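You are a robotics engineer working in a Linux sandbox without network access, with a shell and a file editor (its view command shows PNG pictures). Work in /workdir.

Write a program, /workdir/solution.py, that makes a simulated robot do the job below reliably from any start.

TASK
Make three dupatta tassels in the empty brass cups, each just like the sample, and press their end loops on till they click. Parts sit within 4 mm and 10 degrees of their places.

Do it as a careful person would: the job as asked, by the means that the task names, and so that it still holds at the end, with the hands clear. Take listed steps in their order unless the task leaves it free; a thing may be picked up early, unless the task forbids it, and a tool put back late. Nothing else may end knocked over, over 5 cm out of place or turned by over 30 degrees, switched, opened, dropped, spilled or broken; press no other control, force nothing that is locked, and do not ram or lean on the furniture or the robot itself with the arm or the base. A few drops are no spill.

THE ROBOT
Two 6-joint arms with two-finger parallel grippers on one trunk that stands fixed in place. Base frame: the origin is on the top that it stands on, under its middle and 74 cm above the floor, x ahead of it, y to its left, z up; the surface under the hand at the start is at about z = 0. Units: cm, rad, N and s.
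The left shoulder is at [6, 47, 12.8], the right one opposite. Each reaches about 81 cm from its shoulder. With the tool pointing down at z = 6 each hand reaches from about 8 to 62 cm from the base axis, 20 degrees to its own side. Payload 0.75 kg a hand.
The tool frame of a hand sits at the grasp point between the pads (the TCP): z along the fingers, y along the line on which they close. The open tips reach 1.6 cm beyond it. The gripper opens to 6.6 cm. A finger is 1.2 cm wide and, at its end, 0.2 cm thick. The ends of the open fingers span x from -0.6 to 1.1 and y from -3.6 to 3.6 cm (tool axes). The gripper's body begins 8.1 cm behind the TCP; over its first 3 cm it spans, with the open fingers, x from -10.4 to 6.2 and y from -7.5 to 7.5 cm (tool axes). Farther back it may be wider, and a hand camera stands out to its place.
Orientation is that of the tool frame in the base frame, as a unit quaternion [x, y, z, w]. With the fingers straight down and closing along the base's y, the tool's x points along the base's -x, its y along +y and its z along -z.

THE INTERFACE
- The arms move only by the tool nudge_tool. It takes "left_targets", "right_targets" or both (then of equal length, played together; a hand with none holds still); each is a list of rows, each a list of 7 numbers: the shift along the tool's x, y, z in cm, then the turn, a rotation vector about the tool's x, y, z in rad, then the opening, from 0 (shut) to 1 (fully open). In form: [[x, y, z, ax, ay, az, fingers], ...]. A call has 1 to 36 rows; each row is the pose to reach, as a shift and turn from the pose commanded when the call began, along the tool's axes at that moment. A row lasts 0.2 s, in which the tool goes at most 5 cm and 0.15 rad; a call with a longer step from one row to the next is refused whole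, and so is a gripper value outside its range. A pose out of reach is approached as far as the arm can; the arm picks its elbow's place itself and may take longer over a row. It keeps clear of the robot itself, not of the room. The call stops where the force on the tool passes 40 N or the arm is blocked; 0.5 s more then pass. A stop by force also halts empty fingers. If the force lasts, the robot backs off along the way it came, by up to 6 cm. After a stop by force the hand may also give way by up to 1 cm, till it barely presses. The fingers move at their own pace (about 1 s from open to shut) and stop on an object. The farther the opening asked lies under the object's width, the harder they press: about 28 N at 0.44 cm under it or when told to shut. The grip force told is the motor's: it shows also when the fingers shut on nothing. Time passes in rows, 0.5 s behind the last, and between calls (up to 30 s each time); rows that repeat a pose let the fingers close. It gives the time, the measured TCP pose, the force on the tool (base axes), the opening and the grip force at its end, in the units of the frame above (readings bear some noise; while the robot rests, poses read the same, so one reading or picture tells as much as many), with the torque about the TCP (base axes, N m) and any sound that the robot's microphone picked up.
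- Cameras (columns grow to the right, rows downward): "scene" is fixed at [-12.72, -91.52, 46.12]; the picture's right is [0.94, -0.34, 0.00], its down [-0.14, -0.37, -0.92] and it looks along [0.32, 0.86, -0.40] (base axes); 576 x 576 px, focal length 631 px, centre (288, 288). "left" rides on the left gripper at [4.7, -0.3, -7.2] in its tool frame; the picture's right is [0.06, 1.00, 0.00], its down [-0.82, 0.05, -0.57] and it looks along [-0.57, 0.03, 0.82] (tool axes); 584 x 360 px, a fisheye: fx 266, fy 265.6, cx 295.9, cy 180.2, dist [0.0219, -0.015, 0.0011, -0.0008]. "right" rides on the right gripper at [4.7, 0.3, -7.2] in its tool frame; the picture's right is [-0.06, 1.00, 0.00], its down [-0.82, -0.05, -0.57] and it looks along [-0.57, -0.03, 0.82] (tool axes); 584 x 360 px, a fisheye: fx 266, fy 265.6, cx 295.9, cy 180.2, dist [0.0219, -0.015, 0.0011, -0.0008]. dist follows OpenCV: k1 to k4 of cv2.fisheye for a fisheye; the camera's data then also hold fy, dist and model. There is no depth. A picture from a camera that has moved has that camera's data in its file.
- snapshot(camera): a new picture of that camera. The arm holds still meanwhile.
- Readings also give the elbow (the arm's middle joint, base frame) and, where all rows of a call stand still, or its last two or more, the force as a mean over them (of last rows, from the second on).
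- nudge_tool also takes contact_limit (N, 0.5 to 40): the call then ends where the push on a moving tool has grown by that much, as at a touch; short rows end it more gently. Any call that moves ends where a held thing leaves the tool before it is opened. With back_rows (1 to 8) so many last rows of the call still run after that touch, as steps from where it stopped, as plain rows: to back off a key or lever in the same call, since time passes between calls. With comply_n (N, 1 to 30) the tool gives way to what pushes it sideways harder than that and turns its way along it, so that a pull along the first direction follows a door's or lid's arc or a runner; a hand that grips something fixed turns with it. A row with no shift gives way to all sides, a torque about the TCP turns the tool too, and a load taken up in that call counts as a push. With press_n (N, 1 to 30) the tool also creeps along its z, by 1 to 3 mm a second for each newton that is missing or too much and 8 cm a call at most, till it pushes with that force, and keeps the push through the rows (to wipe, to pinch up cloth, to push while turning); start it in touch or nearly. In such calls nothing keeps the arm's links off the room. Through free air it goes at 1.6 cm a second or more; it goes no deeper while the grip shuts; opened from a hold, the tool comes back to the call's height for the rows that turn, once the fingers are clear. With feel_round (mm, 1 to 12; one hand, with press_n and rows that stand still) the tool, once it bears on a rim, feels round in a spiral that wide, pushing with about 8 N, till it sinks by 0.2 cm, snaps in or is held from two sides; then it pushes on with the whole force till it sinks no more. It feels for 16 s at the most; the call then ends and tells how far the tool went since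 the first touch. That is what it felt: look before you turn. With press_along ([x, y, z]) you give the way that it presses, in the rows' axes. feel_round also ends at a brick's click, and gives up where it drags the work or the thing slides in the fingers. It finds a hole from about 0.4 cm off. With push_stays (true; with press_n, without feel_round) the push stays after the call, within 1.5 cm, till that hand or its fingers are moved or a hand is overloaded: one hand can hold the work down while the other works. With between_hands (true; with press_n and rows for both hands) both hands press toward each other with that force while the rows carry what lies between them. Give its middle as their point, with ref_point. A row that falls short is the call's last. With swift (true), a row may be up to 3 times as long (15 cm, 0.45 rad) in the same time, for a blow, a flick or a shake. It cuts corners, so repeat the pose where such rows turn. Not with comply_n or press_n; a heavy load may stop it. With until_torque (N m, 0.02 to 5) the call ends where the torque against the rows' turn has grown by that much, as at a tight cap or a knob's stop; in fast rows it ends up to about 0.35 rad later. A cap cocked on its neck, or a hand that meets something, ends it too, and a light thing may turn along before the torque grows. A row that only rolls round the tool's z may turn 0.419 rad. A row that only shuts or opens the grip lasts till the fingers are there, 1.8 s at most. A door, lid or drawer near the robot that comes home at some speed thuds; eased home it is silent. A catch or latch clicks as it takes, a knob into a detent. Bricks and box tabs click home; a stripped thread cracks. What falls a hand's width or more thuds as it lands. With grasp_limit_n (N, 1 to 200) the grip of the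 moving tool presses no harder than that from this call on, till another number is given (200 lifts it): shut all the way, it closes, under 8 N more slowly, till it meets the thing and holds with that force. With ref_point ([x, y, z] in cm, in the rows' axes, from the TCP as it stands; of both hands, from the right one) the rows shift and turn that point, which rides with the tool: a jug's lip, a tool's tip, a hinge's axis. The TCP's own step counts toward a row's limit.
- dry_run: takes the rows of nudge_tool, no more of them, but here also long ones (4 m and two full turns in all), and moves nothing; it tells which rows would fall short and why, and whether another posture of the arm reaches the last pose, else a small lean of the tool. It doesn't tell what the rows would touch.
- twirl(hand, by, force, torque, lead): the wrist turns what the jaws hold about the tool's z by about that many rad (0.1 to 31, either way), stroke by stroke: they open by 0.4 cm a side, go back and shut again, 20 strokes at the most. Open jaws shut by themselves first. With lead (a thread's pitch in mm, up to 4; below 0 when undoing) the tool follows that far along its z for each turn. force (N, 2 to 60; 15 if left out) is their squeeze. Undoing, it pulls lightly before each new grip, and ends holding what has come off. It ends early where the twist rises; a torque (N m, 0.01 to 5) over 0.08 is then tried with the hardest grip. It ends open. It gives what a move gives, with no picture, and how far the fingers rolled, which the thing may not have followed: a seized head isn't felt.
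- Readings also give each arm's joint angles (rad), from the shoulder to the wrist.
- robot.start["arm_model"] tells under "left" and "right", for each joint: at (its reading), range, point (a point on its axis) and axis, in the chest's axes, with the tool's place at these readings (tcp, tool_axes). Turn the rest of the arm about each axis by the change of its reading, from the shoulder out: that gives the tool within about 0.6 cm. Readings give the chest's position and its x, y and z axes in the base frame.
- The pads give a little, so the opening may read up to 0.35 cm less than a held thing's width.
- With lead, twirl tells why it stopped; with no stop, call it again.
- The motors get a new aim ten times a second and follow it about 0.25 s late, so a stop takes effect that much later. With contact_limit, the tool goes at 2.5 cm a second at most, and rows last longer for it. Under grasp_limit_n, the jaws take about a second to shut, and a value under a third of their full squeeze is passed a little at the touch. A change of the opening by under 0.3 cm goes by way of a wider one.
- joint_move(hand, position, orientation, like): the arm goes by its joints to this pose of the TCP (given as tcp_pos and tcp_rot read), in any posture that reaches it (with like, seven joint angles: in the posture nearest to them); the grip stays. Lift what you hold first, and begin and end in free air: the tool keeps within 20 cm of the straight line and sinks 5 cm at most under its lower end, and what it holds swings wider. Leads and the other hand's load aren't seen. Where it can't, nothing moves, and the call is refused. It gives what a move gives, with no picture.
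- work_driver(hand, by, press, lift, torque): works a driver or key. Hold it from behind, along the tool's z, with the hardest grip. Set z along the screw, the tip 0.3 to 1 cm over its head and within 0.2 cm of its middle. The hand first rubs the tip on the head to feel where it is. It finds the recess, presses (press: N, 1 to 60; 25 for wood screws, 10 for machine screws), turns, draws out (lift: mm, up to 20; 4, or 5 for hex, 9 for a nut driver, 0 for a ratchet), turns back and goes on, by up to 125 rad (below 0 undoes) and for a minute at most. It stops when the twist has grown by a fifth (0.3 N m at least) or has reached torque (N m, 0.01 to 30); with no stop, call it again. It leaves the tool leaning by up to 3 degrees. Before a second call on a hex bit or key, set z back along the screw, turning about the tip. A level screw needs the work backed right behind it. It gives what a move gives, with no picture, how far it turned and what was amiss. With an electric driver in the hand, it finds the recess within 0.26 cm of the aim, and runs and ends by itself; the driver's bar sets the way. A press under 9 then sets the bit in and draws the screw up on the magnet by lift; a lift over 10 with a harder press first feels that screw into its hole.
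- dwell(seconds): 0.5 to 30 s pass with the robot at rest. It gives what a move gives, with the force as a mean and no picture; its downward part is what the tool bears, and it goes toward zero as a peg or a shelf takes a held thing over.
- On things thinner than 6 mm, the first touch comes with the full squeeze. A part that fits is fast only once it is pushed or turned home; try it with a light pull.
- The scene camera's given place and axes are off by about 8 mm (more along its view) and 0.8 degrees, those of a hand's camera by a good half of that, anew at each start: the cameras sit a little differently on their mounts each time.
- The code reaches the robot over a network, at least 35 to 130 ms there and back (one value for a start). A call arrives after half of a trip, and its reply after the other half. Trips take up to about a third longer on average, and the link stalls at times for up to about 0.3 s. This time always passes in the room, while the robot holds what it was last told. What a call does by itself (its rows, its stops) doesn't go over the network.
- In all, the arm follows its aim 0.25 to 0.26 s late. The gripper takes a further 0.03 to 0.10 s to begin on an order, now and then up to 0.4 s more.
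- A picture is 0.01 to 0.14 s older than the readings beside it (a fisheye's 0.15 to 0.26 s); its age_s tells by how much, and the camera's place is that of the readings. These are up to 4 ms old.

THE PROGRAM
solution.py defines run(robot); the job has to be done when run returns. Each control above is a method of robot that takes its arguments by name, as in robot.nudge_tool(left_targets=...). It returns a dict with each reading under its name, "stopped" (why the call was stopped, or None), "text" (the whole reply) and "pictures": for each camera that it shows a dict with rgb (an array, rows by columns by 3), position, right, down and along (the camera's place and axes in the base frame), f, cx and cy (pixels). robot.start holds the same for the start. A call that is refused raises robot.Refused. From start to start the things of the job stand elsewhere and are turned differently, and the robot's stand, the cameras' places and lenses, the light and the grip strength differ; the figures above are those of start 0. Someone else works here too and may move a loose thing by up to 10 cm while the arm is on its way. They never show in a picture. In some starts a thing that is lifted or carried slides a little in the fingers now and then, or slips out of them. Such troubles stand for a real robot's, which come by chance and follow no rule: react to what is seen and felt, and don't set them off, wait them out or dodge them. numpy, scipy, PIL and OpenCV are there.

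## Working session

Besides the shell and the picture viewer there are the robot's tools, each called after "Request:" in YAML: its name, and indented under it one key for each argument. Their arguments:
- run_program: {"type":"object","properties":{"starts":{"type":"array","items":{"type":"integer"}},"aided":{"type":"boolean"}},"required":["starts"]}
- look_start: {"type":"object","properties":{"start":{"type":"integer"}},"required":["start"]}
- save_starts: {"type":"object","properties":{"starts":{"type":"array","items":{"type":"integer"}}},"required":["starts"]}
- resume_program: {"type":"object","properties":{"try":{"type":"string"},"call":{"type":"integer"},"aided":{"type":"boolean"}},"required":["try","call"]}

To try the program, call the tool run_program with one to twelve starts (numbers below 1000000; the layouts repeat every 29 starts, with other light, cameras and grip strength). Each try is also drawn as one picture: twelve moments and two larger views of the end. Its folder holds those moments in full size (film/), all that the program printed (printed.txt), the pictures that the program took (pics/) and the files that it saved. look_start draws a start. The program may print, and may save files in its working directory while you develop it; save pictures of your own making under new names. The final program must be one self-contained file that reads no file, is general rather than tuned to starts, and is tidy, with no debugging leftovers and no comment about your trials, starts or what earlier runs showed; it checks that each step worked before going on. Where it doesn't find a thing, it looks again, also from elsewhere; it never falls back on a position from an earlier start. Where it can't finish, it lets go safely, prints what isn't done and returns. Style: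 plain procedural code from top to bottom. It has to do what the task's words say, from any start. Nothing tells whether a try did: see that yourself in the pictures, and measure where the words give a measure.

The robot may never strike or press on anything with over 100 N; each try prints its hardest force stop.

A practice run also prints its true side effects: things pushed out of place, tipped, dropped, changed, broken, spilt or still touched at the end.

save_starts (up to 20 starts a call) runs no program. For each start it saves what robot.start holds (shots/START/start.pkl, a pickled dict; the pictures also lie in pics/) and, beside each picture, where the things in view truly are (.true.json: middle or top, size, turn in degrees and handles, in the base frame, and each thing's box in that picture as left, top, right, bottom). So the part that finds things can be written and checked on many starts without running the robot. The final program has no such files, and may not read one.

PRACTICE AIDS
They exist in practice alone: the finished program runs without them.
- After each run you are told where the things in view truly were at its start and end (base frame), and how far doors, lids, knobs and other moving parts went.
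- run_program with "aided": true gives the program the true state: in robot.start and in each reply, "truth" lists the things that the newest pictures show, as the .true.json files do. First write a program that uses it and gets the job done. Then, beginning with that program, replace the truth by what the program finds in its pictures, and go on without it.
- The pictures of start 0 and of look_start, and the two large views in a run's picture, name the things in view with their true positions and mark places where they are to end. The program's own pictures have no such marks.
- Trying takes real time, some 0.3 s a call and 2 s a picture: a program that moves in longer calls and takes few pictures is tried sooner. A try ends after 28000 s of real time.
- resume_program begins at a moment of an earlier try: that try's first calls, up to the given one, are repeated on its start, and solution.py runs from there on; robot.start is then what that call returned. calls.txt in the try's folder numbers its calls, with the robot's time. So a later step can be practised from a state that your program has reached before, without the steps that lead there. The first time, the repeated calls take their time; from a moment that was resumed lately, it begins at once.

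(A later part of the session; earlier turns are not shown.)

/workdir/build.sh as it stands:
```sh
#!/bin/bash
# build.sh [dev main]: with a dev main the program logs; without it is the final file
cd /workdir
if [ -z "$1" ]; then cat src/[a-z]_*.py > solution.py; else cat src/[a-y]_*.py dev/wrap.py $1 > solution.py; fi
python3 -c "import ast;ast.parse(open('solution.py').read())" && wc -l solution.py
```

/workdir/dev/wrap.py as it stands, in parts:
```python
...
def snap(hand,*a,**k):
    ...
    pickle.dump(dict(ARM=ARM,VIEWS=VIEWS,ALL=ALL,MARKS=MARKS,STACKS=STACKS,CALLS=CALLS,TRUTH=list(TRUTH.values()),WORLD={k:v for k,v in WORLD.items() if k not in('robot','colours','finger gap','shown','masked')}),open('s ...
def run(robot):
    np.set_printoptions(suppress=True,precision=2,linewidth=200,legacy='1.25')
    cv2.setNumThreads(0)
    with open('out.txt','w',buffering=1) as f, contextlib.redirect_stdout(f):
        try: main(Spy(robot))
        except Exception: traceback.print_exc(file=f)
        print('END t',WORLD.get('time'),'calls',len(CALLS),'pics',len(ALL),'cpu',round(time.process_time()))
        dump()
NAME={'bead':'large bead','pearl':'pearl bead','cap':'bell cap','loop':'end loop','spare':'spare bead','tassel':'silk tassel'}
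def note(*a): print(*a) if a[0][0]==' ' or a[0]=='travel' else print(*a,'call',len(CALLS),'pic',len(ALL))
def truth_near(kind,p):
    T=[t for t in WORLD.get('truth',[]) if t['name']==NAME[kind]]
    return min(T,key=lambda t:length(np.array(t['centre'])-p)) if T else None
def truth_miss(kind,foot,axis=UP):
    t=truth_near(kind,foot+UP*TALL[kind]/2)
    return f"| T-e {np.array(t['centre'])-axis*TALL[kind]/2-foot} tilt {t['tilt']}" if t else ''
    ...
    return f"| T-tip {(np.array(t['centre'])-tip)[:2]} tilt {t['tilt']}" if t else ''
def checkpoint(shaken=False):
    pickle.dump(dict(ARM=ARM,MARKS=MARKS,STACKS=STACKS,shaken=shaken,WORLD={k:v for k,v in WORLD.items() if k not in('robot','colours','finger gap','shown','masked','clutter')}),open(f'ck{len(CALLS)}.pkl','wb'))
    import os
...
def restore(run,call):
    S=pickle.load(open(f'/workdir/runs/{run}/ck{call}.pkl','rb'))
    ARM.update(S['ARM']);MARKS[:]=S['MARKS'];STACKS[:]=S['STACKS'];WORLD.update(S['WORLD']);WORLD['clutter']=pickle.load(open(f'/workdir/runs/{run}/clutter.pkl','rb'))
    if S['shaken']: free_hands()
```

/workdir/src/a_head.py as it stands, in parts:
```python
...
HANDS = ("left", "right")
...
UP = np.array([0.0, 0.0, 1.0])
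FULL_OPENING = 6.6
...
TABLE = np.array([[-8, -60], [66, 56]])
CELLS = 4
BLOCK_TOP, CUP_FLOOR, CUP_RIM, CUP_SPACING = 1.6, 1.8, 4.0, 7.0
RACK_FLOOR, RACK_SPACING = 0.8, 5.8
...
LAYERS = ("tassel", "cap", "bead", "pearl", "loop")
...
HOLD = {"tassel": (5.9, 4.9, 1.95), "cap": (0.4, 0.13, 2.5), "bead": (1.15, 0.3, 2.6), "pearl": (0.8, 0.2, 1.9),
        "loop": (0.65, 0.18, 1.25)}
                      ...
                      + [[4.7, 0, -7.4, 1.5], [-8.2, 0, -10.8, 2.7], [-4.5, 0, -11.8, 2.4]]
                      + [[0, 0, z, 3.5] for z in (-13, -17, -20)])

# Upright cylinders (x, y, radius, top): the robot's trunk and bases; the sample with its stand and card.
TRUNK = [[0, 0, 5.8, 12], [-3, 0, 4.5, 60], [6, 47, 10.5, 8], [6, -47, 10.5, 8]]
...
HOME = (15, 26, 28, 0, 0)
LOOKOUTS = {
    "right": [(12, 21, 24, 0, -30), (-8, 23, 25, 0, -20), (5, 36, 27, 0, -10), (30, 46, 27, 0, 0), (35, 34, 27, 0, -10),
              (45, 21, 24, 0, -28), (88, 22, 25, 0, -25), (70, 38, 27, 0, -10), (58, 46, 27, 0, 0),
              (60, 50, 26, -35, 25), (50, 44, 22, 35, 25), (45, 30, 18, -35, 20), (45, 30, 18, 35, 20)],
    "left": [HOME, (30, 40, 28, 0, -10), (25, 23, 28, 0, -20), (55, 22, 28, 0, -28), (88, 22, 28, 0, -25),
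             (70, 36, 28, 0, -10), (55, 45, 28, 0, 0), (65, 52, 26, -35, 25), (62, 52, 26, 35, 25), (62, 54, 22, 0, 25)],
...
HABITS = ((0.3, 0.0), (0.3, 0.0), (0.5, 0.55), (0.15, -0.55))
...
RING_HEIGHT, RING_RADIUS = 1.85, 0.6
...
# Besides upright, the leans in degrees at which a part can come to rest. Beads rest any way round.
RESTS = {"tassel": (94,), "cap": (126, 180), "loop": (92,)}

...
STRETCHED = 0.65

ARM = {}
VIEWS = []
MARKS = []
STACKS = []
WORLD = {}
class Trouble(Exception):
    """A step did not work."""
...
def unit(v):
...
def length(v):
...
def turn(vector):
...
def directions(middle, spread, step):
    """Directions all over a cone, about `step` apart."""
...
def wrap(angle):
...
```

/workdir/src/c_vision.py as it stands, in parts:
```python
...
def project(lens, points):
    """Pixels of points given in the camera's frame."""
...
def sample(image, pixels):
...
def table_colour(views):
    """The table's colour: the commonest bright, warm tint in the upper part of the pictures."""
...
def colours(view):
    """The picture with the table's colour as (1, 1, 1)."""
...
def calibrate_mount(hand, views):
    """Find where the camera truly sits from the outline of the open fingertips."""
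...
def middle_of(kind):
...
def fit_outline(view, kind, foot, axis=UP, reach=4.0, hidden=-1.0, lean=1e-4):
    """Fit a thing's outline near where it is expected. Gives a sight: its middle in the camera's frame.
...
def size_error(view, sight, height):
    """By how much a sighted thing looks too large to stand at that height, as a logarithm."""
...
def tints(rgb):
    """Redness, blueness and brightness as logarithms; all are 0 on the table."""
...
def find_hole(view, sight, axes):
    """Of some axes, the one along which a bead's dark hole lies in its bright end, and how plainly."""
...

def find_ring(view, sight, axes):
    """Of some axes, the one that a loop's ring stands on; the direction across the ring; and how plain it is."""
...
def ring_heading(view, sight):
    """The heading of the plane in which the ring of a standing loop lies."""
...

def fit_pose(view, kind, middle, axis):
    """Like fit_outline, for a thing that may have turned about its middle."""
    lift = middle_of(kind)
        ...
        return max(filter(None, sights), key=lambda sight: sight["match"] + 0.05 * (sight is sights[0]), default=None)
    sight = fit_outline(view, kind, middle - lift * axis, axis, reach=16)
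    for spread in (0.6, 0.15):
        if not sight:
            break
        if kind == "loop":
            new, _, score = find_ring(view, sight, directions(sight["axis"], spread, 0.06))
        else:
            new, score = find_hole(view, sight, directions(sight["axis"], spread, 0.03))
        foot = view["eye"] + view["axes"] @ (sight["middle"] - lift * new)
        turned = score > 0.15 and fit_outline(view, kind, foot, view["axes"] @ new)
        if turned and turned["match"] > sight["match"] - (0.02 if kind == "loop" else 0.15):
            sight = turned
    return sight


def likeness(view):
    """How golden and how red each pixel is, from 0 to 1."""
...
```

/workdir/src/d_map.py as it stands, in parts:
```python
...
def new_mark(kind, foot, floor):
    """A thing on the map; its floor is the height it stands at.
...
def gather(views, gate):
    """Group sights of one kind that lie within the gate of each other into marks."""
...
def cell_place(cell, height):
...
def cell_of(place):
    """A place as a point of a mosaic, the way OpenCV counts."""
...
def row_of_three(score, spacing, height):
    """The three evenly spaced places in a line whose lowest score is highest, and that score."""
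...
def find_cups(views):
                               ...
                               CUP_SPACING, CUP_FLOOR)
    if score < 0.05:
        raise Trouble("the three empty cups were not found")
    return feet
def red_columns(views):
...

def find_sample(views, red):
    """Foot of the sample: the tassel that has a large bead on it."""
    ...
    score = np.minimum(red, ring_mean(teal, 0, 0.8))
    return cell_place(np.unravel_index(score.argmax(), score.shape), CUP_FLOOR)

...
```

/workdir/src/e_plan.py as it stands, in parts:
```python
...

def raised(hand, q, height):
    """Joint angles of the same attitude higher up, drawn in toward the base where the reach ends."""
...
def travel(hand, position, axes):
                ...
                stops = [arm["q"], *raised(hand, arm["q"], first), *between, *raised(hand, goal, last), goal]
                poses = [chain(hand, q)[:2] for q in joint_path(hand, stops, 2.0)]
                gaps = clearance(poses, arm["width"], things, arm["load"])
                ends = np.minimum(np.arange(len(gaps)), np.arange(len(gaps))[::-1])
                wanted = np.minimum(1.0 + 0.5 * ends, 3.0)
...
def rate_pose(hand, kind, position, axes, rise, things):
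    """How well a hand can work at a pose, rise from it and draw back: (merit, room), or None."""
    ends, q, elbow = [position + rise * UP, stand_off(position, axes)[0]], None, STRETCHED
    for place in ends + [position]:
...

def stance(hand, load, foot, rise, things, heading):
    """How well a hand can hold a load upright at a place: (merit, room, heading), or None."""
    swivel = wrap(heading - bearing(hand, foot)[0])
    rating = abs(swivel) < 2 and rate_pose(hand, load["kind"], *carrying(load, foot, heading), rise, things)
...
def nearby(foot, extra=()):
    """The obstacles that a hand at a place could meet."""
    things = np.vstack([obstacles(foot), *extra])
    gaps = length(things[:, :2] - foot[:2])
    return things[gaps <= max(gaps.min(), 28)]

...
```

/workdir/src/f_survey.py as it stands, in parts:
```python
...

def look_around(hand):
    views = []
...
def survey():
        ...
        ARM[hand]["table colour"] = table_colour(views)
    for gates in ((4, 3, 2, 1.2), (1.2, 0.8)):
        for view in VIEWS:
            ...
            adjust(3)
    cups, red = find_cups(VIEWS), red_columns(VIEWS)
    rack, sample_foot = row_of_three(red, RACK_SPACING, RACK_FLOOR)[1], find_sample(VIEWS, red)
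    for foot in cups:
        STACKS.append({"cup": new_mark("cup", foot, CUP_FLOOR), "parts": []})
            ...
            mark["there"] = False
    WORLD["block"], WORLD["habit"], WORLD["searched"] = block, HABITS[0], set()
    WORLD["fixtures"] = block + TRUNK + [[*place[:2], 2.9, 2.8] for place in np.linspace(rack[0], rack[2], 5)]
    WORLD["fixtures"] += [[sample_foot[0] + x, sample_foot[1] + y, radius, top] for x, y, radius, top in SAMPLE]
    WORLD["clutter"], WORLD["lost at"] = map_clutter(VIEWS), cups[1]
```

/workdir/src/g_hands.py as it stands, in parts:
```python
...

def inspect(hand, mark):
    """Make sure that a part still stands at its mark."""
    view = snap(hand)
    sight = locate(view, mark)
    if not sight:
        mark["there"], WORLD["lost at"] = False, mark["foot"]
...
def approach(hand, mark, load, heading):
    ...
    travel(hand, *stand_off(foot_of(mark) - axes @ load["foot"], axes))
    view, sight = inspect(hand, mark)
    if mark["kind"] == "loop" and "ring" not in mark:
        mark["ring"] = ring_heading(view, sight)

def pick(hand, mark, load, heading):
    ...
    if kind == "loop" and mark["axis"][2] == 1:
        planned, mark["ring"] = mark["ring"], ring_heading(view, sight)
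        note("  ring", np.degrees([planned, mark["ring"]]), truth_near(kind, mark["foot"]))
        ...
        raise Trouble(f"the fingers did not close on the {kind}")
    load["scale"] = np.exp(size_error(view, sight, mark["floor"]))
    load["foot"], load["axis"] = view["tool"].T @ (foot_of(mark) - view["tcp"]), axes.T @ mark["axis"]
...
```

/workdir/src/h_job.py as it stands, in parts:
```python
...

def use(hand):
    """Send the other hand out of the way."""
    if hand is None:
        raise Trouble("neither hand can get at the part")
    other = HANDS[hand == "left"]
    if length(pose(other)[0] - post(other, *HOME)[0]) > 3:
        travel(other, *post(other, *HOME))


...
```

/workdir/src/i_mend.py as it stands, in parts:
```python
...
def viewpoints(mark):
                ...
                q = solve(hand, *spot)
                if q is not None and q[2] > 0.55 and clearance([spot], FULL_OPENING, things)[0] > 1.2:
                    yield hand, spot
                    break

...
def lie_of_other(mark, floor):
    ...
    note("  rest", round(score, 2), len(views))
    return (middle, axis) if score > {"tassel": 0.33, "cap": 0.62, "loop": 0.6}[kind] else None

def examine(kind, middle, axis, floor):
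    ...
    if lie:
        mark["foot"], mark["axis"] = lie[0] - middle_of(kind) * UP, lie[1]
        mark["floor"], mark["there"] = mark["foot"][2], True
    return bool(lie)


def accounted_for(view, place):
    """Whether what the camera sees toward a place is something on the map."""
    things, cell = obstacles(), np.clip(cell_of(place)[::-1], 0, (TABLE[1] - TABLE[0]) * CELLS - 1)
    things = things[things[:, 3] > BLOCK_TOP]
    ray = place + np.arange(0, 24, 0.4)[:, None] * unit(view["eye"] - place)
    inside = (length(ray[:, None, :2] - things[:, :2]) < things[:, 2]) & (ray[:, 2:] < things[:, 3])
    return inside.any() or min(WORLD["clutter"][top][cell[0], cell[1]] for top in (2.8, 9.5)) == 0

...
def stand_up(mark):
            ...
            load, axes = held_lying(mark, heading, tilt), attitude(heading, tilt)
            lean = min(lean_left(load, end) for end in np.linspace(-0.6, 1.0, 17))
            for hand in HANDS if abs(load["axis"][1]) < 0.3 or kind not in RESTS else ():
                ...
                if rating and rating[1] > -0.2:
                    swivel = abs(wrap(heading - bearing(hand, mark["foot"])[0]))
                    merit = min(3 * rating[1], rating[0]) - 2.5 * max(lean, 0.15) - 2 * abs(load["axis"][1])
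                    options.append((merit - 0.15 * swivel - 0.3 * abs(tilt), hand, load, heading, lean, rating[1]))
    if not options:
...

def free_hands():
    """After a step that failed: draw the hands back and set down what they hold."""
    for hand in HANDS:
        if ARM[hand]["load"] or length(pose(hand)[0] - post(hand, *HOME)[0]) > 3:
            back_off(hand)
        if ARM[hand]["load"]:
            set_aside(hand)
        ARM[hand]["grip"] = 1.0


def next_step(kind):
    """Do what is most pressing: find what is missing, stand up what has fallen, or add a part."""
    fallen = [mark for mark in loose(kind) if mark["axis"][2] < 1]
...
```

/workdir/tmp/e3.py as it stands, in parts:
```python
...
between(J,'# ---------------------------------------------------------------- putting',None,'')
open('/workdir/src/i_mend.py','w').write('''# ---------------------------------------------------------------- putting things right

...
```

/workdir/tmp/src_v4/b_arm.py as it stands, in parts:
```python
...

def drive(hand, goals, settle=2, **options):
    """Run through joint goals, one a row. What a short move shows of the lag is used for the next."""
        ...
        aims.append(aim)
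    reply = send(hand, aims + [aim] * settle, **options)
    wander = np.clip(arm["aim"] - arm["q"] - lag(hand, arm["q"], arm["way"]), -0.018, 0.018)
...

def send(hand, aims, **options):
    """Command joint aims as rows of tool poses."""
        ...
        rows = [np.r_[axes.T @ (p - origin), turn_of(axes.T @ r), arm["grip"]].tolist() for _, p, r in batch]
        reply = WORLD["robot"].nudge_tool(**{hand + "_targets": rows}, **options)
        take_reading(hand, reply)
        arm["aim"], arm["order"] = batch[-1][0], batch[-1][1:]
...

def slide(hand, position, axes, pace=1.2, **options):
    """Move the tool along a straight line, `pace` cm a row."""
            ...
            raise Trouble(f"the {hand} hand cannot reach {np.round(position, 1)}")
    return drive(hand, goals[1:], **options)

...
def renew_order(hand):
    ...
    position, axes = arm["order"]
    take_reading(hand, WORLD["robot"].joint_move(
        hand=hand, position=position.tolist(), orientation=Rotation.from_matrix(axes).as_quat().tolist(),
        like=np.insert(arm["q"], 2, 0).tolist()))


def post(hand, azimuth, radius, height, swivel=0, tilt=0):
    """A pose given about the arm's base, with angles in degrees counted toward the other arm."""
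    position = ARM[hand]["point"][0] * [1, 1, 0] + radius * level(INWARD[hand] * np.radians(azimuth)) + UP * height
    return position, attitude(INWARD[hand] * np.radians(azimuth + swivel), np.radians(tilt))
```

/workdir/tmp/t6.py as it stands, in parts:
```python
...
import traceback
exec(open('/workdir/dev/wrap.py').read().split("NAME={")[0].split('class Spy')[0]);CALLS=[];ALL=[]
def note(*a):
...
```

```bash
cd /workdir; cp -r src tmp/src_v5; cd tmp; cat > e20.py <<'E'
from ed import *
I='src/i_mend.py'
sub(H,'"loop": (92,)}','"loop": (90, 104)}')
sub(H,'''                      + [[0, 0, z, 3.5] for z in (-13, -17, -20)])
''','''                      + [[0, 0, z, 3.5] for z in (-13, -17, -20)])
FOREARM_RADIUS = 3.2
''')
# refusals
sub(B,'''        reply = WORLD["robot"].nudge_tool(**{hand + "_targets": rows}, **options)
''','''        try:
            reply = WORLD["robot"].nudge_tool(**{hand + "_targets": rows})
        except WORLD["robot"].Refused as refusal:
            raise Trouble(f"a move of the {hand} hand was refused: {refusal}") from refusal
''')
sub(B,'def drive(hand, goals, settle=2, **options):','def drive(hand, goals, settle=2):')
sub(B,'aims + [aim] * settle, **options)','aims + [aim] * settle)')
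sub(B,'def send(hand, aims, **options):','def send(hand, aims):')
sub(B,'def slide(hand, position, axes, pace=1.2, **options):','def slide(hand, position, axes, pace=1.2, settle=2):')
sub(B,'return drive(hand, goals[1:], **options)','return drive(hand, goals[1:], settle)')
between(B,'''    take_reading(hand, WORLD["robot"].joint_move(''','\n\ndef post','''    try:
        take_reading(hand, WORLD["robot"].joint_move(
            hand=hand, position=position.tolist(), orientation=Rotation.from_matrix(axes).as_quat().tolist(),
            like=np.insert(arm["q"], 2, 0).tolist()))
    except WORLD["robot"].Refused as refusal:
        print(f"The {hand} hand goes on from its readings: {refusal}")
''')
# loop axis
between(V,'def find_ring(','def fit_pose(','''def find_ring(view, sight):
    """The heading of the plane in which a loop's ring lies, and how plain the ring is."""
    middle, axis, scale = sight["middle"], sight["axis"], view["lens"]["f"] / length(sight["middle"])
    gold = cv2.GaussianBlur(np.clip(-2.5 * tints(colours(view))[1], 0, 1), (0, 0), 0.06 * scale) - 0.5
    cv2.fillConvexPoly(gold, np.round(sight["pixels"]).astype(np.int32), 0)
    side, spin = unit(np.cross(axis, middle + 1e-3)), np.arange(45)[:, None] * np.pi / 45
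    across, angle = np.cos(spin) * side + np.sin(spin) * np.cross(axis, side), np.arange(25)[:, None] * np.pi / 12
    ring = project(view["lens"], middle + (RING_HEIGHT - sight["lift"] + RING_RADIUS * np.cos(angle)) * axis
                   + RING_RADIUS * np.sin(angle) * across[:, None])
    score = (sample(gold, ring[:, 1:]) * (length(np.diff(ring, axis=1)) / scale + 0.05)).sum(1)
    x, y, _ = view["axes"] @ across[score.argmax()]
    return np.arctan2(y, x), score.max()


''')
between(V,'''    sight = fit_outline(view, kind, middle - lift * axis, axis, reach=16)
''','def likeness','''    sight = fit_outline(view, kind, middle - lift * axis, axis, reach=16)
    if sight and kind == "loop":
        middle = view["eye"] + view["axes"] @ sight["middle"]
        axes = [turn(view["tool"][:, 1] * angle) @ axis for angle in np.linspace(-0.7, 0.7, 21)]
        sights = filter(None, (fit_outline(view, kind, middle - lift * new, new) for new in axes))
        return max(sights, key=lambda sight: sight["match"] + find_ring(view, sight)[1], default=None)
    for spread in (0.6, 0.15) if sight else ():
        new, score = find_hole(view, sight, directions(sight["axis"], spread, 0.03))
        foot = view["eye"] + view["axes"] @ (sight["middle"] - lift * new)
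        turned = score > 0.15 and fit_outline(view, kind, foot, view["axes"] @ new)
        if turned and turned["match"] > sight["match"] - 0.15:
            sight = turned
    return sight


''')
sub(V,'"""Like fit_outline, for a thing that may have turned about its middle."""','"""Like fit_outline, for a held thing that may have turned about its middle."""')
sub(G,'mark["ring"] = ring_heading(view, sight)','mark["ring"] = find_ring(view, sight)[0]')
sub(G,'mark["ring"], ring_heading(view, sight)','mark["ring"], find_ring(view, sight)[0]')
# last look at the grasp
sub(G,'''    view, sight = inspect(hand, mark)
    reply = grip(hand, 0)
''','''    view, sight = inspect(hand, mark, needed=mark["axis"][2] == 1)
    reply = grip(hand, 0)
''')
sub(G,'''def inspect(hand, mark):
    """Make sure that a part still stands at its mark."""
    view = snap(hand)
    sight = locate(view, mark)
    if not sight:''','''def inspect(hand, mark, needed=True):
    """Make sure that a part still is at its mark."""
    view = snap(hand)
    sight = locate(view, mark)
    if needed and not sight:''')
sub(G,'load["scale"] = np.exp(size_error(view, sight, mark["floor"]))','load["scale"] = np.exp(size_error(view, sight, mark["floor"])) if sight else 1.0')
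# forearm
sub(P,'''def raised(hand''','''def forearm_clearance(hand, goals, things):
    """For each posture, how near the forearm comes to an obstacle."""
    joints = np.array([chain(hand, q)[3] for q in goals])
    return gaps_to(things, np.linspace(joints[:, 4], joints[:, 2], 10, axis=1)).min(1) - FOREARM_RADIUS


def raised(hand''')
sub(P,'''                poses = [chain(hand, q)[:2] for q in joint_path(hand, stops, 2.0)]
                gaps = clearance(poses, arm["width"], things, arm["load"])
''','''                path = joint_path(hand, stops, 2.0)
                poses = [chain(hand, q)[:2] for q in path]
                gaps = np.minimum(clearance(poses, arm["width"], things, arm["load"]), forearm_clearance(hand, path, things))
''')
between(P,'''    ends, q, elbow = [position + rise * UP''','\n\ndef stance','''    ends, goals = [position + rise * UP, stand_off(position, axes)[0]], [None]
    for place in ends + [position]:
        goals.append(solve(hand, place, axes, goals[-1]))
        if goals[-1] is None or goals[-1][2] < 0.45 or goals[-1][4] < 0.3:
            return None
    poses = [(position + t * (end - position), axes) for end in ends for t in (0, 0.12, 0.25, 0.5, 0.75, 1)]
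    room = min(clearance(poses, opening(kind), things).min(), forearm_clearance(hand, goals[1:], things).min())
    stretch = max(STRETCHED - min(q[2] for q in goals[1:]), 0)
    return min(room, 1.2) + 0.05 * min(room, 3) - 3 * stretch, room
''')
sub(P,'''    """The obstacles that a hand at a place could meet."""
    things = np.vstack([obstacles(foot), *extra])
    gaps = length(things[:, :2] - foot[:2])
    return things[gaps <= max(gaps.min(), 28)]''','''    """The obstacles that an arm with its hand at a place could meet."""
    things = np.vstack([obstacles(foot), *extra])
    return things[(length(things[:, :2] - foot[:2]) < 28) | (things[:, 3] > 12)]''')
sub(I,'''                if q is not None and q[2] > 0.55 and clearance([spot], FULL_OPENING, things)[0] > 1.2:
                    yield hand, spot
                    break''','''                if q is None or q[2] < 0.55:
                    continue
                if min(clearance([spot], FULL_OPENING, things)[0], forearm_clearance(hand, [q], things)[0]) > 1.2:
                    yield hand, spot
                    break''')
sub(I,'rays_','lines',0)
sub(I,'{"tassel": 0.33, "cap": 0.62, "loop": 0.6}','{"tassel": 0.33, "cap": 0.65, "loop": 0.65}')
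sub(I,'''    things, cell = obstacles(), np.clip(cell_of(place)[::-1], 0, (TABLE[1] - TABLE[0]) * CELLS - 1)
    things = things[things[:, 3] > BLOCK_TOP]
''','''    things = obstacles()[len(WORLD["block"]):]
    cell = np.clip(cell_of(place)[::-1], 0, (TABLE[1] - TABLE[0]) * CELLS - 1)
''')
sub(I,'''    return inside.any() or min(WORLD["clutter"][top][cell[0], cell[1]] for top in (2.8, 9.5)) == 0''',
'''    off_table = (place[:2] < TABLE[0]).any() or (place[:2] > TABLE[1]).any()
    return inside.any() or off_table or min(WORLD["clutter"][top][cell[0], cell[1]] for top in (2.8, 9.5)) == 0''')
sub(I,'''    if lie:
        mark["foot"], mark["axis"] = lie[0] - middle_of(kind) * UP, lie[1]
        mark["floor"], mark["there"] = mark["foot"][2], True
    return bool(lie)''','''    if lie and all(length((other["foot"] - lie[0])[:2]) > 1 for other in MARKS if other["there"]):
        mark["foot"], mark["axis"] = lie[0] - middle_of(kind) * UP, lie[1]
        mark["floor"], mark["there"] = mark["foot"][2], True''')
sub(I,'np.linspace(-0.6, 1.0, 17)','np.linspace(-0.6, 0.86, 16)')
sub(I,'''                    swivel = abs(wrap(heading - bearing(hand, mark["foot"])[0]))
                    merit = min(3 * rating[1], rating[0]) - 2.5 * max(lean, 0.15) - 2 * abs(load["axis"][1])
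                    options.append((merit - 0.15 * swivel - 0.3 * abs(tilt), hand, load, heading, lean, rating[1]))''',
'''                    swivel = abs(wrap(heading - bearing(hand, mark["foot"])[0]) - 3 * WORLD["habit"][1])
                    merit = min(3 * rating[1], rating[0]) - 3.5 * max(lean, 0.15) - 2 * abs(load["axis"][1])
                    options.append((merit - 0.15 * swivel - 0.3 * abs(tilt), hand, load, heading, lean, rating[1]))''')
between(I,'def free_hands',None,'''def free_hands():
    """After a step that failed: draw the hands back and set down what they hold."""
    for hand in HANDS:
        if ARM[hand]["load"] or not at_home(hand):
            back_off(hand)
        if ARM[hand]["load"]:
            set_aside(hand)
        ARM[hand]["grip"] = 1.0
    WORLD["shaken"] = False


''')
sub(J,'''def use(hand):
    """Send the other hand out of the way."""
    if hand is None:
        raise Trouble("neither hand can get at the part")
    other = HANDS[hand == "left"]
    if length(pose(other)[0] - post(other, *HOME)[0]) > 3:
        travel(other, *post(other, *HOME))
''','''def at_home(hand):
    return length(pose(hand)[0] - post(hand, *HOME)[0]) < 3


def use(hand):
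    """Send the other hand out of the way."""
    if hand is None:
        raise Trouble("neither hand can get at the part")
    other = HANDS[hand == "left"]
    if not at_home(other):
        travel(other, *post(other, *HOME))
''')
# survey with a second and third look
between(F,'def look_around','    for gates in','''def look_around(hand, shift):
    """Pictures from all lookouts, which are shifted by so many degrees and raised a little with it."""
    views = []
    for azimuth, radius, height, swivel, tilt in LOOKOUTS[hand]:
        goal = solve(hand, *post(hand, azimuth + shift, radius, height + abs(shift) / 2, swivel, tilt))
        if goal is not None:
            drive(hand, joint_path(hand, [ARM[hand]["q"], goal], 4.0))
            views.append(snap(hand))
    drive(hand, joint_path(hand, [ARM[hand]["q"], solve(hand, *post(hand, *HOME))], 4.0))
    return views


def calibrate():
    """Find the small parts in all pictures, and with them the errors of cameras and arms."""
    for hand in HANDS:
        views = [view for view in VIEWS if view["hand"] == hand]
        calibrate_mount(hand, views)
        ARM[hand]["table colour"] = table_colour(views)
''')
between(F,'''    cups, red = find_cups(VIEWS)''','    for foot in cups','''

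def map_table():
    """Put cups, tassels, sample and whatever else stands in the way on the map."""
    cups, red = find_cups(VIEWS), red_columns(VIEWS)
    rack, sample_foot = find_rack(red), find_sample(VIEWS, red)
''')
sub(F,'''    WORLD["block"], WORLD["habit"], WORLD["searched"] = block, HABITS[0], set()
''','''    WORLD["block"] = block
''')
open('/workdir/'+F,'a').write('')
sub(F,'''map_clutter(VIEWS), cups[1]
''','''map_clutter(VIEWS), cups[1]


def survey():
    """Look the table over with both hands, calibrate them and map everything; if need be, again from elsewhere."""
    for hand in HANDS:
        slide(hand, *post(hand, *HOME), pace=3.0)
        renew_order(hand)
    for shift in (0, 4, -4):
        try:
            for hand in HANDS:
                VIEWS.extend(look_around(hand, shift))
            calibrate()
            return map_table()
        except Trouble as trouble:
            print("Looking again:", trouble)
    raise Trouble("the things of the job were not found")
''')
sub(M,'''def find_sample(views, red):''','''def find_rack(red):
    """Feet of the three tassels in their rack."""
    score, feet = row_of_three(red, RACK_SPACING, RACK_FLOOR)
    note("  rack", score)
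    if score < 0.08:
        raise Trouble("the three tassels were not found")
    return feet


def find_sample(views, red):''')
sub(M,'''    return cell_place(np.unravel_index(score.argmax(), score.shape), CUP_FLOOR)''','''    note("  sample", score.max())
    if score.max() < 0.08:
        raise Trouble("the sample was not found")
    return cell_place(np.unravel_index(score.argmax(), score.shape), CUP_FLOOR)''')
sub(M,'''    if score < 0.05:
        raise Trouble("the three empty''','''    note("  cups", score)
    if score < 0.05:
        raise Trouble("the three empty''')
open('/workdir/src/j_work.py','w').write('''# ---------------------------------------------------------------- from start to end

def wanted(kind):
    """Whether a stack is ready for a part of that kind."""
    return any(len(stack["parts"]) == LAYERS.index(kind) for stack in STACKS)


def prepare():
    """Before any tassel stands in the way: find the parts that the survey missed, and clear round the cups."""
    for kind in LAYERS:
        if lacking(kind) > 0 and kind not in WORLD["searched"]:
            search(kind)
    clear_the_cups()
    WORLD["prepared"] = True


def next_step(kind):
    """Do what is most pressing: recover, stand up what has fallen, find what is missing, or add a part."""
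    fallen = [mark for mark in loose(kind) if mark["axis"][2] < 1]
    if WORLD["shaken"]:
        free_hands()
    elif not WORLD["prepared"]:
        prepare()
    elif fallen:
        stand_up(fallen[0])
    elif lacking(kind) > 0 and (kind not in WORLD["searched"] or not loose(kind)):
        search(kind)
        if lacking(kind) > 0:
            WORLD["searched"].add(kind)
            raise Trouble(f"a {kind} is nowhere to be seen")
    else:
        add_part(kind)


def work():
    """Build the stacks layer by layer, and put right what goes wrong on the way."""
    WORLD.update(shaken=False, prepared=False, searched=set())
    for kind in LAYERS:
        setbacks = steps = 0
        while wanted(kind) and setbacks < MOST_SETBACKS and steps < MOST_STEPS:
            WORLD["habit"], steps = HABITS[setbacks % len(HABITS)], steps + 1
            checkpoint()
            try:
                next_step(kind)
            except Trouble as trouble:
                setbacks, WORLD["shaken"] = setbacks + 1, True
                note("TROUBLE", trouble, WORLD["time"])
                print("Setback:", trouble)
        WORLD["prepared"] = True


def withdraw():
    """Set down whatever is still held, and take the hands away from the work."""
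    for _ in range(3):
        try:
            if WORLD["shaken"] or any(ARM[hand]["load"] for hand in HANDS):
                free_hands()
            for hand in HANDS:
                use(hand)
            return
        except Trouble as trouble:
            WORLD["shaken"] = True
            print("Setback:", trouble)


def report():
    for number, stack in enumerate(STACKS, 1):
        missing = LAYERS[len(stack["parts"]):]
        print(f"Tassel {number} " + ("is not done; it lacks: " + ", ".join(missing) if missing else "is done."))


''')
open('/workdir/src/z_run.py','w').write('''def run(robot):
    WORLD["robot"] = robot
    for hand in HANDS:
        load_arm(hand, robot.start)
    try:
        survey()
    except Trouble as trouble:
        print("No tassel is done:", trouble)
        return
    try:
        work()
    finally:
        withdraw()
        report()
''')
sub(H,'''ARM = {}''','''# How long to go on with one layer of parts.
MOST_SETBACKS, MOST_STEPS = 8, 32

ARM = {}''')
E
python3 e20.py; cd ..; cat > dev/m2.py <<'E'
def main(robot):
    WORLD['robot']=robot
    for h in HANDS: load_arm(h,robot.start)
    survey()
    print([(m['kind'],m.get('count'),m['foot']) for m in MARKS if m['there']])
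    try: work()
    finally:
        withdraw();print('DONE',[len(s['parts']) for s in STACKS])
E
python3 - <<'E'
s=open('/workdir/dev/wrap.py').read()
s=s.replace("def checkpoint(shaken=False):","def checkpoint():").replace("shaken=shaken,","").replace("    if S['shaken']: free_hands()\n","")
open('/workdir/dev/wrap.py','w').write(s)
E
./build.sh dev/m2.py; cat src/f_survey.py; cat tmp/t6.py
```

```text
2171 solution.py
# ---------------------------------------------------------------- survey

def look_around(hand, shift):
    """Pictures from all lookouts, which are shifted by so many degrees and raised a little with it."""
    views = []
    for azimuth, radius, height, swivel, tilt in LOOKOUTS[hand]:
        goal = solve(hand, *post(hand, azimuth + shift, radius, height + abs(shift) / 2, swivel, tilt))
        if goal is not None:
            drive(hand, joint_path(hand, [ARM[hand]["q"], goal], 4.0))
            views.append(snap(hand))
    drive(hand, joint_path(hand, [ARM[hand]["q"], solve(hand, *post(hand, *HOME))], 4.0))
    return views


def calibrate():
    """Find the small parts in all pictures, and with them the errors of cameras and arms."""
    for hand in HANDS:
        views = [view for view in VIEWS if view["hand"] == hand]
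        calibrate_mount(hand, views)
        ARM[hand]["table colour"] = table_colour(views)
    for gates in ((4, 3, 2, 1.2), (1.2, 0.8)):
        for view in VIEWS:
            place_view(view)
            view["sights"] = spot_parts(view)
        for gate in gates:
            gather(VIEWS, gate)
            adjust(3)


def map_table():
    """Put cups, tassels, sample and whatever else stands in the way on the map."""
    cups, red = find_cups(VIEWS), red_columns(VIEWS)
    rack, sample_foot = find_rack(red), find_sample(VIEWS, red)
    for foot in cups:
        STACKS.append({"cup": new_mark("cup", foot, CUP_FLOOR), "parts": []})
        sight_mark(VIEWS, STACKS[-1]["cup"])
    for foot in rack:
        sight_mark(VIEWS, new_mark("tassel", foot, RACK_FLOOR))
    adjust(3)
    cups = [stack["cup"]["foot"] for stack in STACKS]
    along = unit(cups[2] - cups[0])
    WORLD["row"] = np.arctan2(along[1], along[0])
    block = [[*(cups[1] + t * along)[:2], 3.3, BLOCK_TOP] for t in np.linspace(-8.5, 8.5, 9)]
    block += [[*(cups[1] + t * along)[:2], 1.5, 1.2] for t in (-12, 12)]
    for mark in MARKS:
        if mark["kind"] in LAYERS[1:] and min(length(mark["foot"][:2] - c[:2]) - c[2] for c in block) < 0:
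            mark["there"] = False
    for kind in LAYERS[1:]:
        for mark in [mark for mark in MARKS if mark["kind"] == kind and mark["there"]][3:]:
            mark["there"] = False
    WORLD["block"] = block
    WORLD["fixtures"] = block + TRUNK + [[*place[:2], 2.9, 2.8] for place in np.linspace(rack[0], rack[2], 5)]
    WORLD["fixtures"] += [[sample_foot[0] + x, sample_foot[1] + y, radius, top] for x, y, radius, top in SAMPLE]
    WORLD["clutter"], WORLD["lost at"] = map_clutter(VIEWS), cups[1]


def survey():
    """Look the table over with both hands, calibrate them and map everything; if need be, again from elsewhere."""
    for hand in HANDS:
        slide(hand, *post(hand, *HOME), pace=3.0)
        renew_order(hand)
    for shift in (0, 4, -4):
        try:
            for hand in HANDS:
                VIEWS.extend(look_around(hand, shift))
            calibrate()
            return map_table()
        except Trouble as trouble:
            print("Looking again:", trouble)
    raise Trouble("the things of the job were not found")


# dry test of planning on a logged survey with an ideal robot
exec(open('off.py').read())
import traceback
exec(open('/workdir/dev/wrap.py').read().split("NAME={")[0].split('class Spy')[0]);CALLS=[];ALL=[]
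def note(*a):
    if a[0]!='travel' or a[3]<.8: print(*a)
for s in sys.argv[1:]:
    T,g=calibrated(s);STACKS.clear();WORLD['time']=0;print('=====',s)
    src=open('/workdir/src/f_survey.py').read();body=src[src.index('    cups, red = find_cups'):]
    gather(VIEWS,.8);exec('def rest():\n'+body);rest()
    def drive(hand,goals,**k): ARM[hand]['q']=goals[-1];WORLD['time']+=.2*len(goals)
    def pick(hand,mark,tilt,heading):
        load=held(mark['kind'],tilt);ARM[hand]['width']=opening(mark['kind'])
        travel(hand,*stand_off(*carrying(load,mark['foot'],heading)));mark['there']=False
        ARM[hand]['q']=solve(hand,*carrying(load,mark['foot']+3.5*UP,heading));ARM[hand]['load']=load;load['ring']=mark.get('ring',0)-heading;ARM[hand]['width']=HOLD[mark['kind']][2]
    def put(hand,foot,rise,heading):
        load=ARM[hand]['load'];travel(hand,*carrying(load,foot+rise*UP,heading))
        ARM[hand]['q']=solve(hand,*stand_off(*carrying(load,foot,heading)));ARM[hand]['load']=None;return new_mark(load['kind'],foot,foot[2])
    def approach(hand,mark,tilt,heading): mark['ring']=np.radians(min([t for t in T if t['name']=='end loop'],key=lambda t:length(np.array(t['centre'])-mark['foot']))['yaw'])
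    def put_down(hand,foot,heading): put(hand,foot,3.5,heading)
    def thread(hand,stack,heading): k=ARM[hand]['load']['kind'];stack['parts'].append(put(hand,seat_of(stack,k),rise_over(k),heading))
    seat_tassel=thread
    for h in HANDS: ARM[h].update(q=solve(h,*post(h,*HOME)),load=None)
    t=time.time()
    try:
        clear_the_cups()
        for kind in LAYERS:
            for i in range(7):
                if any(len(s['parts'])==LAYERS.index(kind) for s in STACKS): add_part(kind)
    except Exception: traceback.print_exc(limit=-2)
    print('cpu',time.time()-t)
```

```bash
cd /workdir/tmp; cat > t6.py <<'E'
# dry test of planning on a logged survey with an ideal robot
exec(open('off.py').read())
import traceback
CALLS=[];ALL=[]
def note(*a):
    if a[0]=='travel':
        if a[3]<.5: print(*a)
    elif a[0]=='MOVE':
        if min(a[8],a[9])<.6: print(*a[:10])
    else: print(*a)
def checkpoint(): pass
np.set_printoptions(suppress=True,precision=1,linewidth=200,legacy='1.25')
def drive(hand,goals,*a,**k): ARM[hand]['q']=goals[-1];WORLD['time']+=.2*len(goals)
def pick(hand,mark,load,heading):
    ARM[hand]['width']=opening(mark['kind'])
    travel(hand,*stand_off(*carrying(load,mark['foot'],heading)));mark['there']=False
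    ARM[hand]['q']=solve(hand,*carrying(load,mark['foot']+3.5*UP,heading));ARM[hand]['load']=load;load['ring']=mark.get('ring',0)-heading;ARM[hand]['width']=HOLD[mark['kind']][2]
def put(hand,foot,rise,heading):
    load=ARM[hand]['load'];travel(hand,*carrying(load,foot+rise*UP,heading))
    ARM[hand]['q']=solve(hand,*stand_off(*carrying(load,foot,heading)));ARM[hand]['load']=None;return new_mark(load['kind'],foot,foot[2])
def approach(hand,mark,tilt,heading): mark['ring']=np.radians(min([t for t in T if t['name']=='end loop'],key=lambda t:length(np.array(t['centre'])-mark['foot']))['yaw'])
def put_down(hand,foot,heading): return put(hand,foot,3.5,heading)
def thread(hand,stack,heading): k=ARM[hand]['load']['kind'];stack['parts'].append(put(hand,seat_of(stack,k),rise_over(k),heading))
seat_tassel=thread
def free_hands(): WORLD['shaken']=False
def search(kind): print('SEARCH',kind)
for s in sys.argv[1:]:
    T,g=calibrated(s);STACKS.clear();WORLD['time']=0;print('=====',s)
    gather(VIEWS,.8);map_table()
    for h in HANDS: ARM[h].update(q=solve(h,*post(h,*HOME)),load=None)
    t=time.time()
    try: work()
    except Exception: traceback.print_exc(limit=-2)
    print('cpu',time.time()-t,[len(s['parts']) for s in STACKS])
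E
(python3 t6.py 0 2 5 6 > o1.txt 2>&1 &  python3 t6.py 7 11 15 22 > o2.txt 2>&1; wait); cat o1.txt o2.txt
```

```text
===== 0
  cups 0.13693035
  rack 0.49069294
  sample 0.35319385
SEARCH pearl
MOVE cap [ 38.  -34.7  -0. ] to [27.7 -7.1  1.8] right 18 rooms 0.2 4.2
SEARCH pearl
TROUBLE a pearl is nowhere to be seen 51.60000000000001
Setback: a pearl is nowhere to be seen
SEARCH pearl
TROUBLE a pearl is nowhere to be seen 69.8
Setback: a pearl is nowhere to be seen
SEARCH pearl
TROUBLE a pearl is nowhere to be seen 69.8
Setback: a pearl is nowhere to be seen
SEARCH pearl
TROUBLE a pearl is nowhere to be seen 69.8
Setback: a pearl is nowhere to be seen
SEARCH pearl
TROUBLE a pearl is nowhere to be seen 69.8
Setback: a pearl is nowhere to be seen
SEARCH pearl
TROUBLE a pearl is nowhere to be seen 69.8
Setback: a pearl is nowhere to be seen
SEARCH pearl
TROUBLE a pearl is nowhere to be seen 69.8
Setback: a pearl is nowhere to be seen
SEARCH pearl
TROUBLE a pearl is nowhere to be seen 69.8
Setback: a pearl is nowhere to be seen
cpu 35.00720930099487 [5, 5, 3]
===== 2
  cups 0.15279946
  rack 0.5499292
  sample 0.39758515
RELAY loop [ 32.3 -40.4   0. ] to [18.  0.  0.] right 18 room 0.8
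cpu 58.36684513092041 [5, 5, 5]
===== 5
  cups 0.15711263
  rack 0.5505066
  sample 0.38701513
MOVE bead [ 12.9 -25.   -0. ] to [27.5  2.7  1.8] right 18 rooms 0.4 4.4
MOVE loop [ 16.4 -11.    0.4] to [27.6 16.7  1.8] left 18 rooms 0.4 5.5
cpu 41.36100435256958 [5, 5, 5]
===== 6
  cups 0.13426107
  rack 0.5492853
  sample 0.38202465
MOVE cap [ 19.9 -35.5  -0. ] to [36.8 10.   1.8] right 34 rooms 1.6 0.5
RELAY bead [ 38.6 -33.8   0. ] to [24.  0.  0.] right 18 room 0.2
cpu 52.680264949798584 [5, 5, 5]
===== 7
  cups 0.21446943
  rack 0.5592379
  sample 0.34425473
cpu 35.6525354385376 [5, 5, 5]
===== 11
  cups 0.11848959
  rack 0.54513866
  sample 0.37136215
MOVE loop [ 48.7 -39.1  -0. ] to [37.7  7.1  1.8] right 26 rooms 0.5 2.5
MOVE loop [ 47.9 -32.9   0. ] to [37.6 -6.9  1.8] right 26 rooms 0.3 5.2
cpu 46.45540738105774 [5, 5, 5]
===== 15
  cups 0.09280598
  rack 0.5233224
  sample 0.37786245
MOVE cap [53.4  3.  -0. ] to [38.2  9.2  1.8] right 34 rooms 1.4 0.4
cpu 38.59593677520752 [5, 5, 5]
===== 22
  cups 0.1464844
  rack 0.5820523
  sample 0.4075848
MOVE cap [40.8 -9.3  0.4] to [32.6  3.1  1.8] right 18 rooms 0.4 4.3
cpu 44.71215462684631 [5, 5, 5]
```

```bash
cd /workdir/tmp; python3 - <<'E'
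from ed import *
sub(M,'''    if score < 0.08:
        raise Trouble("the three tassels''','''    if score < 0.2:
        raise Trouble("the three tassels''')
sub(M,'score.max() < 0.08:','score.max() < 0.15:')
E
cd ..; ./build.sh dev/m2.py; (nohup sh -c 'while true; do echo $(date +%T) $(free -m | sed -n 2p) $(pgrep -c python); sleep 60; done' > tmp/mem.txt 2>&1 &)
```

```text
2171 solution.py
```

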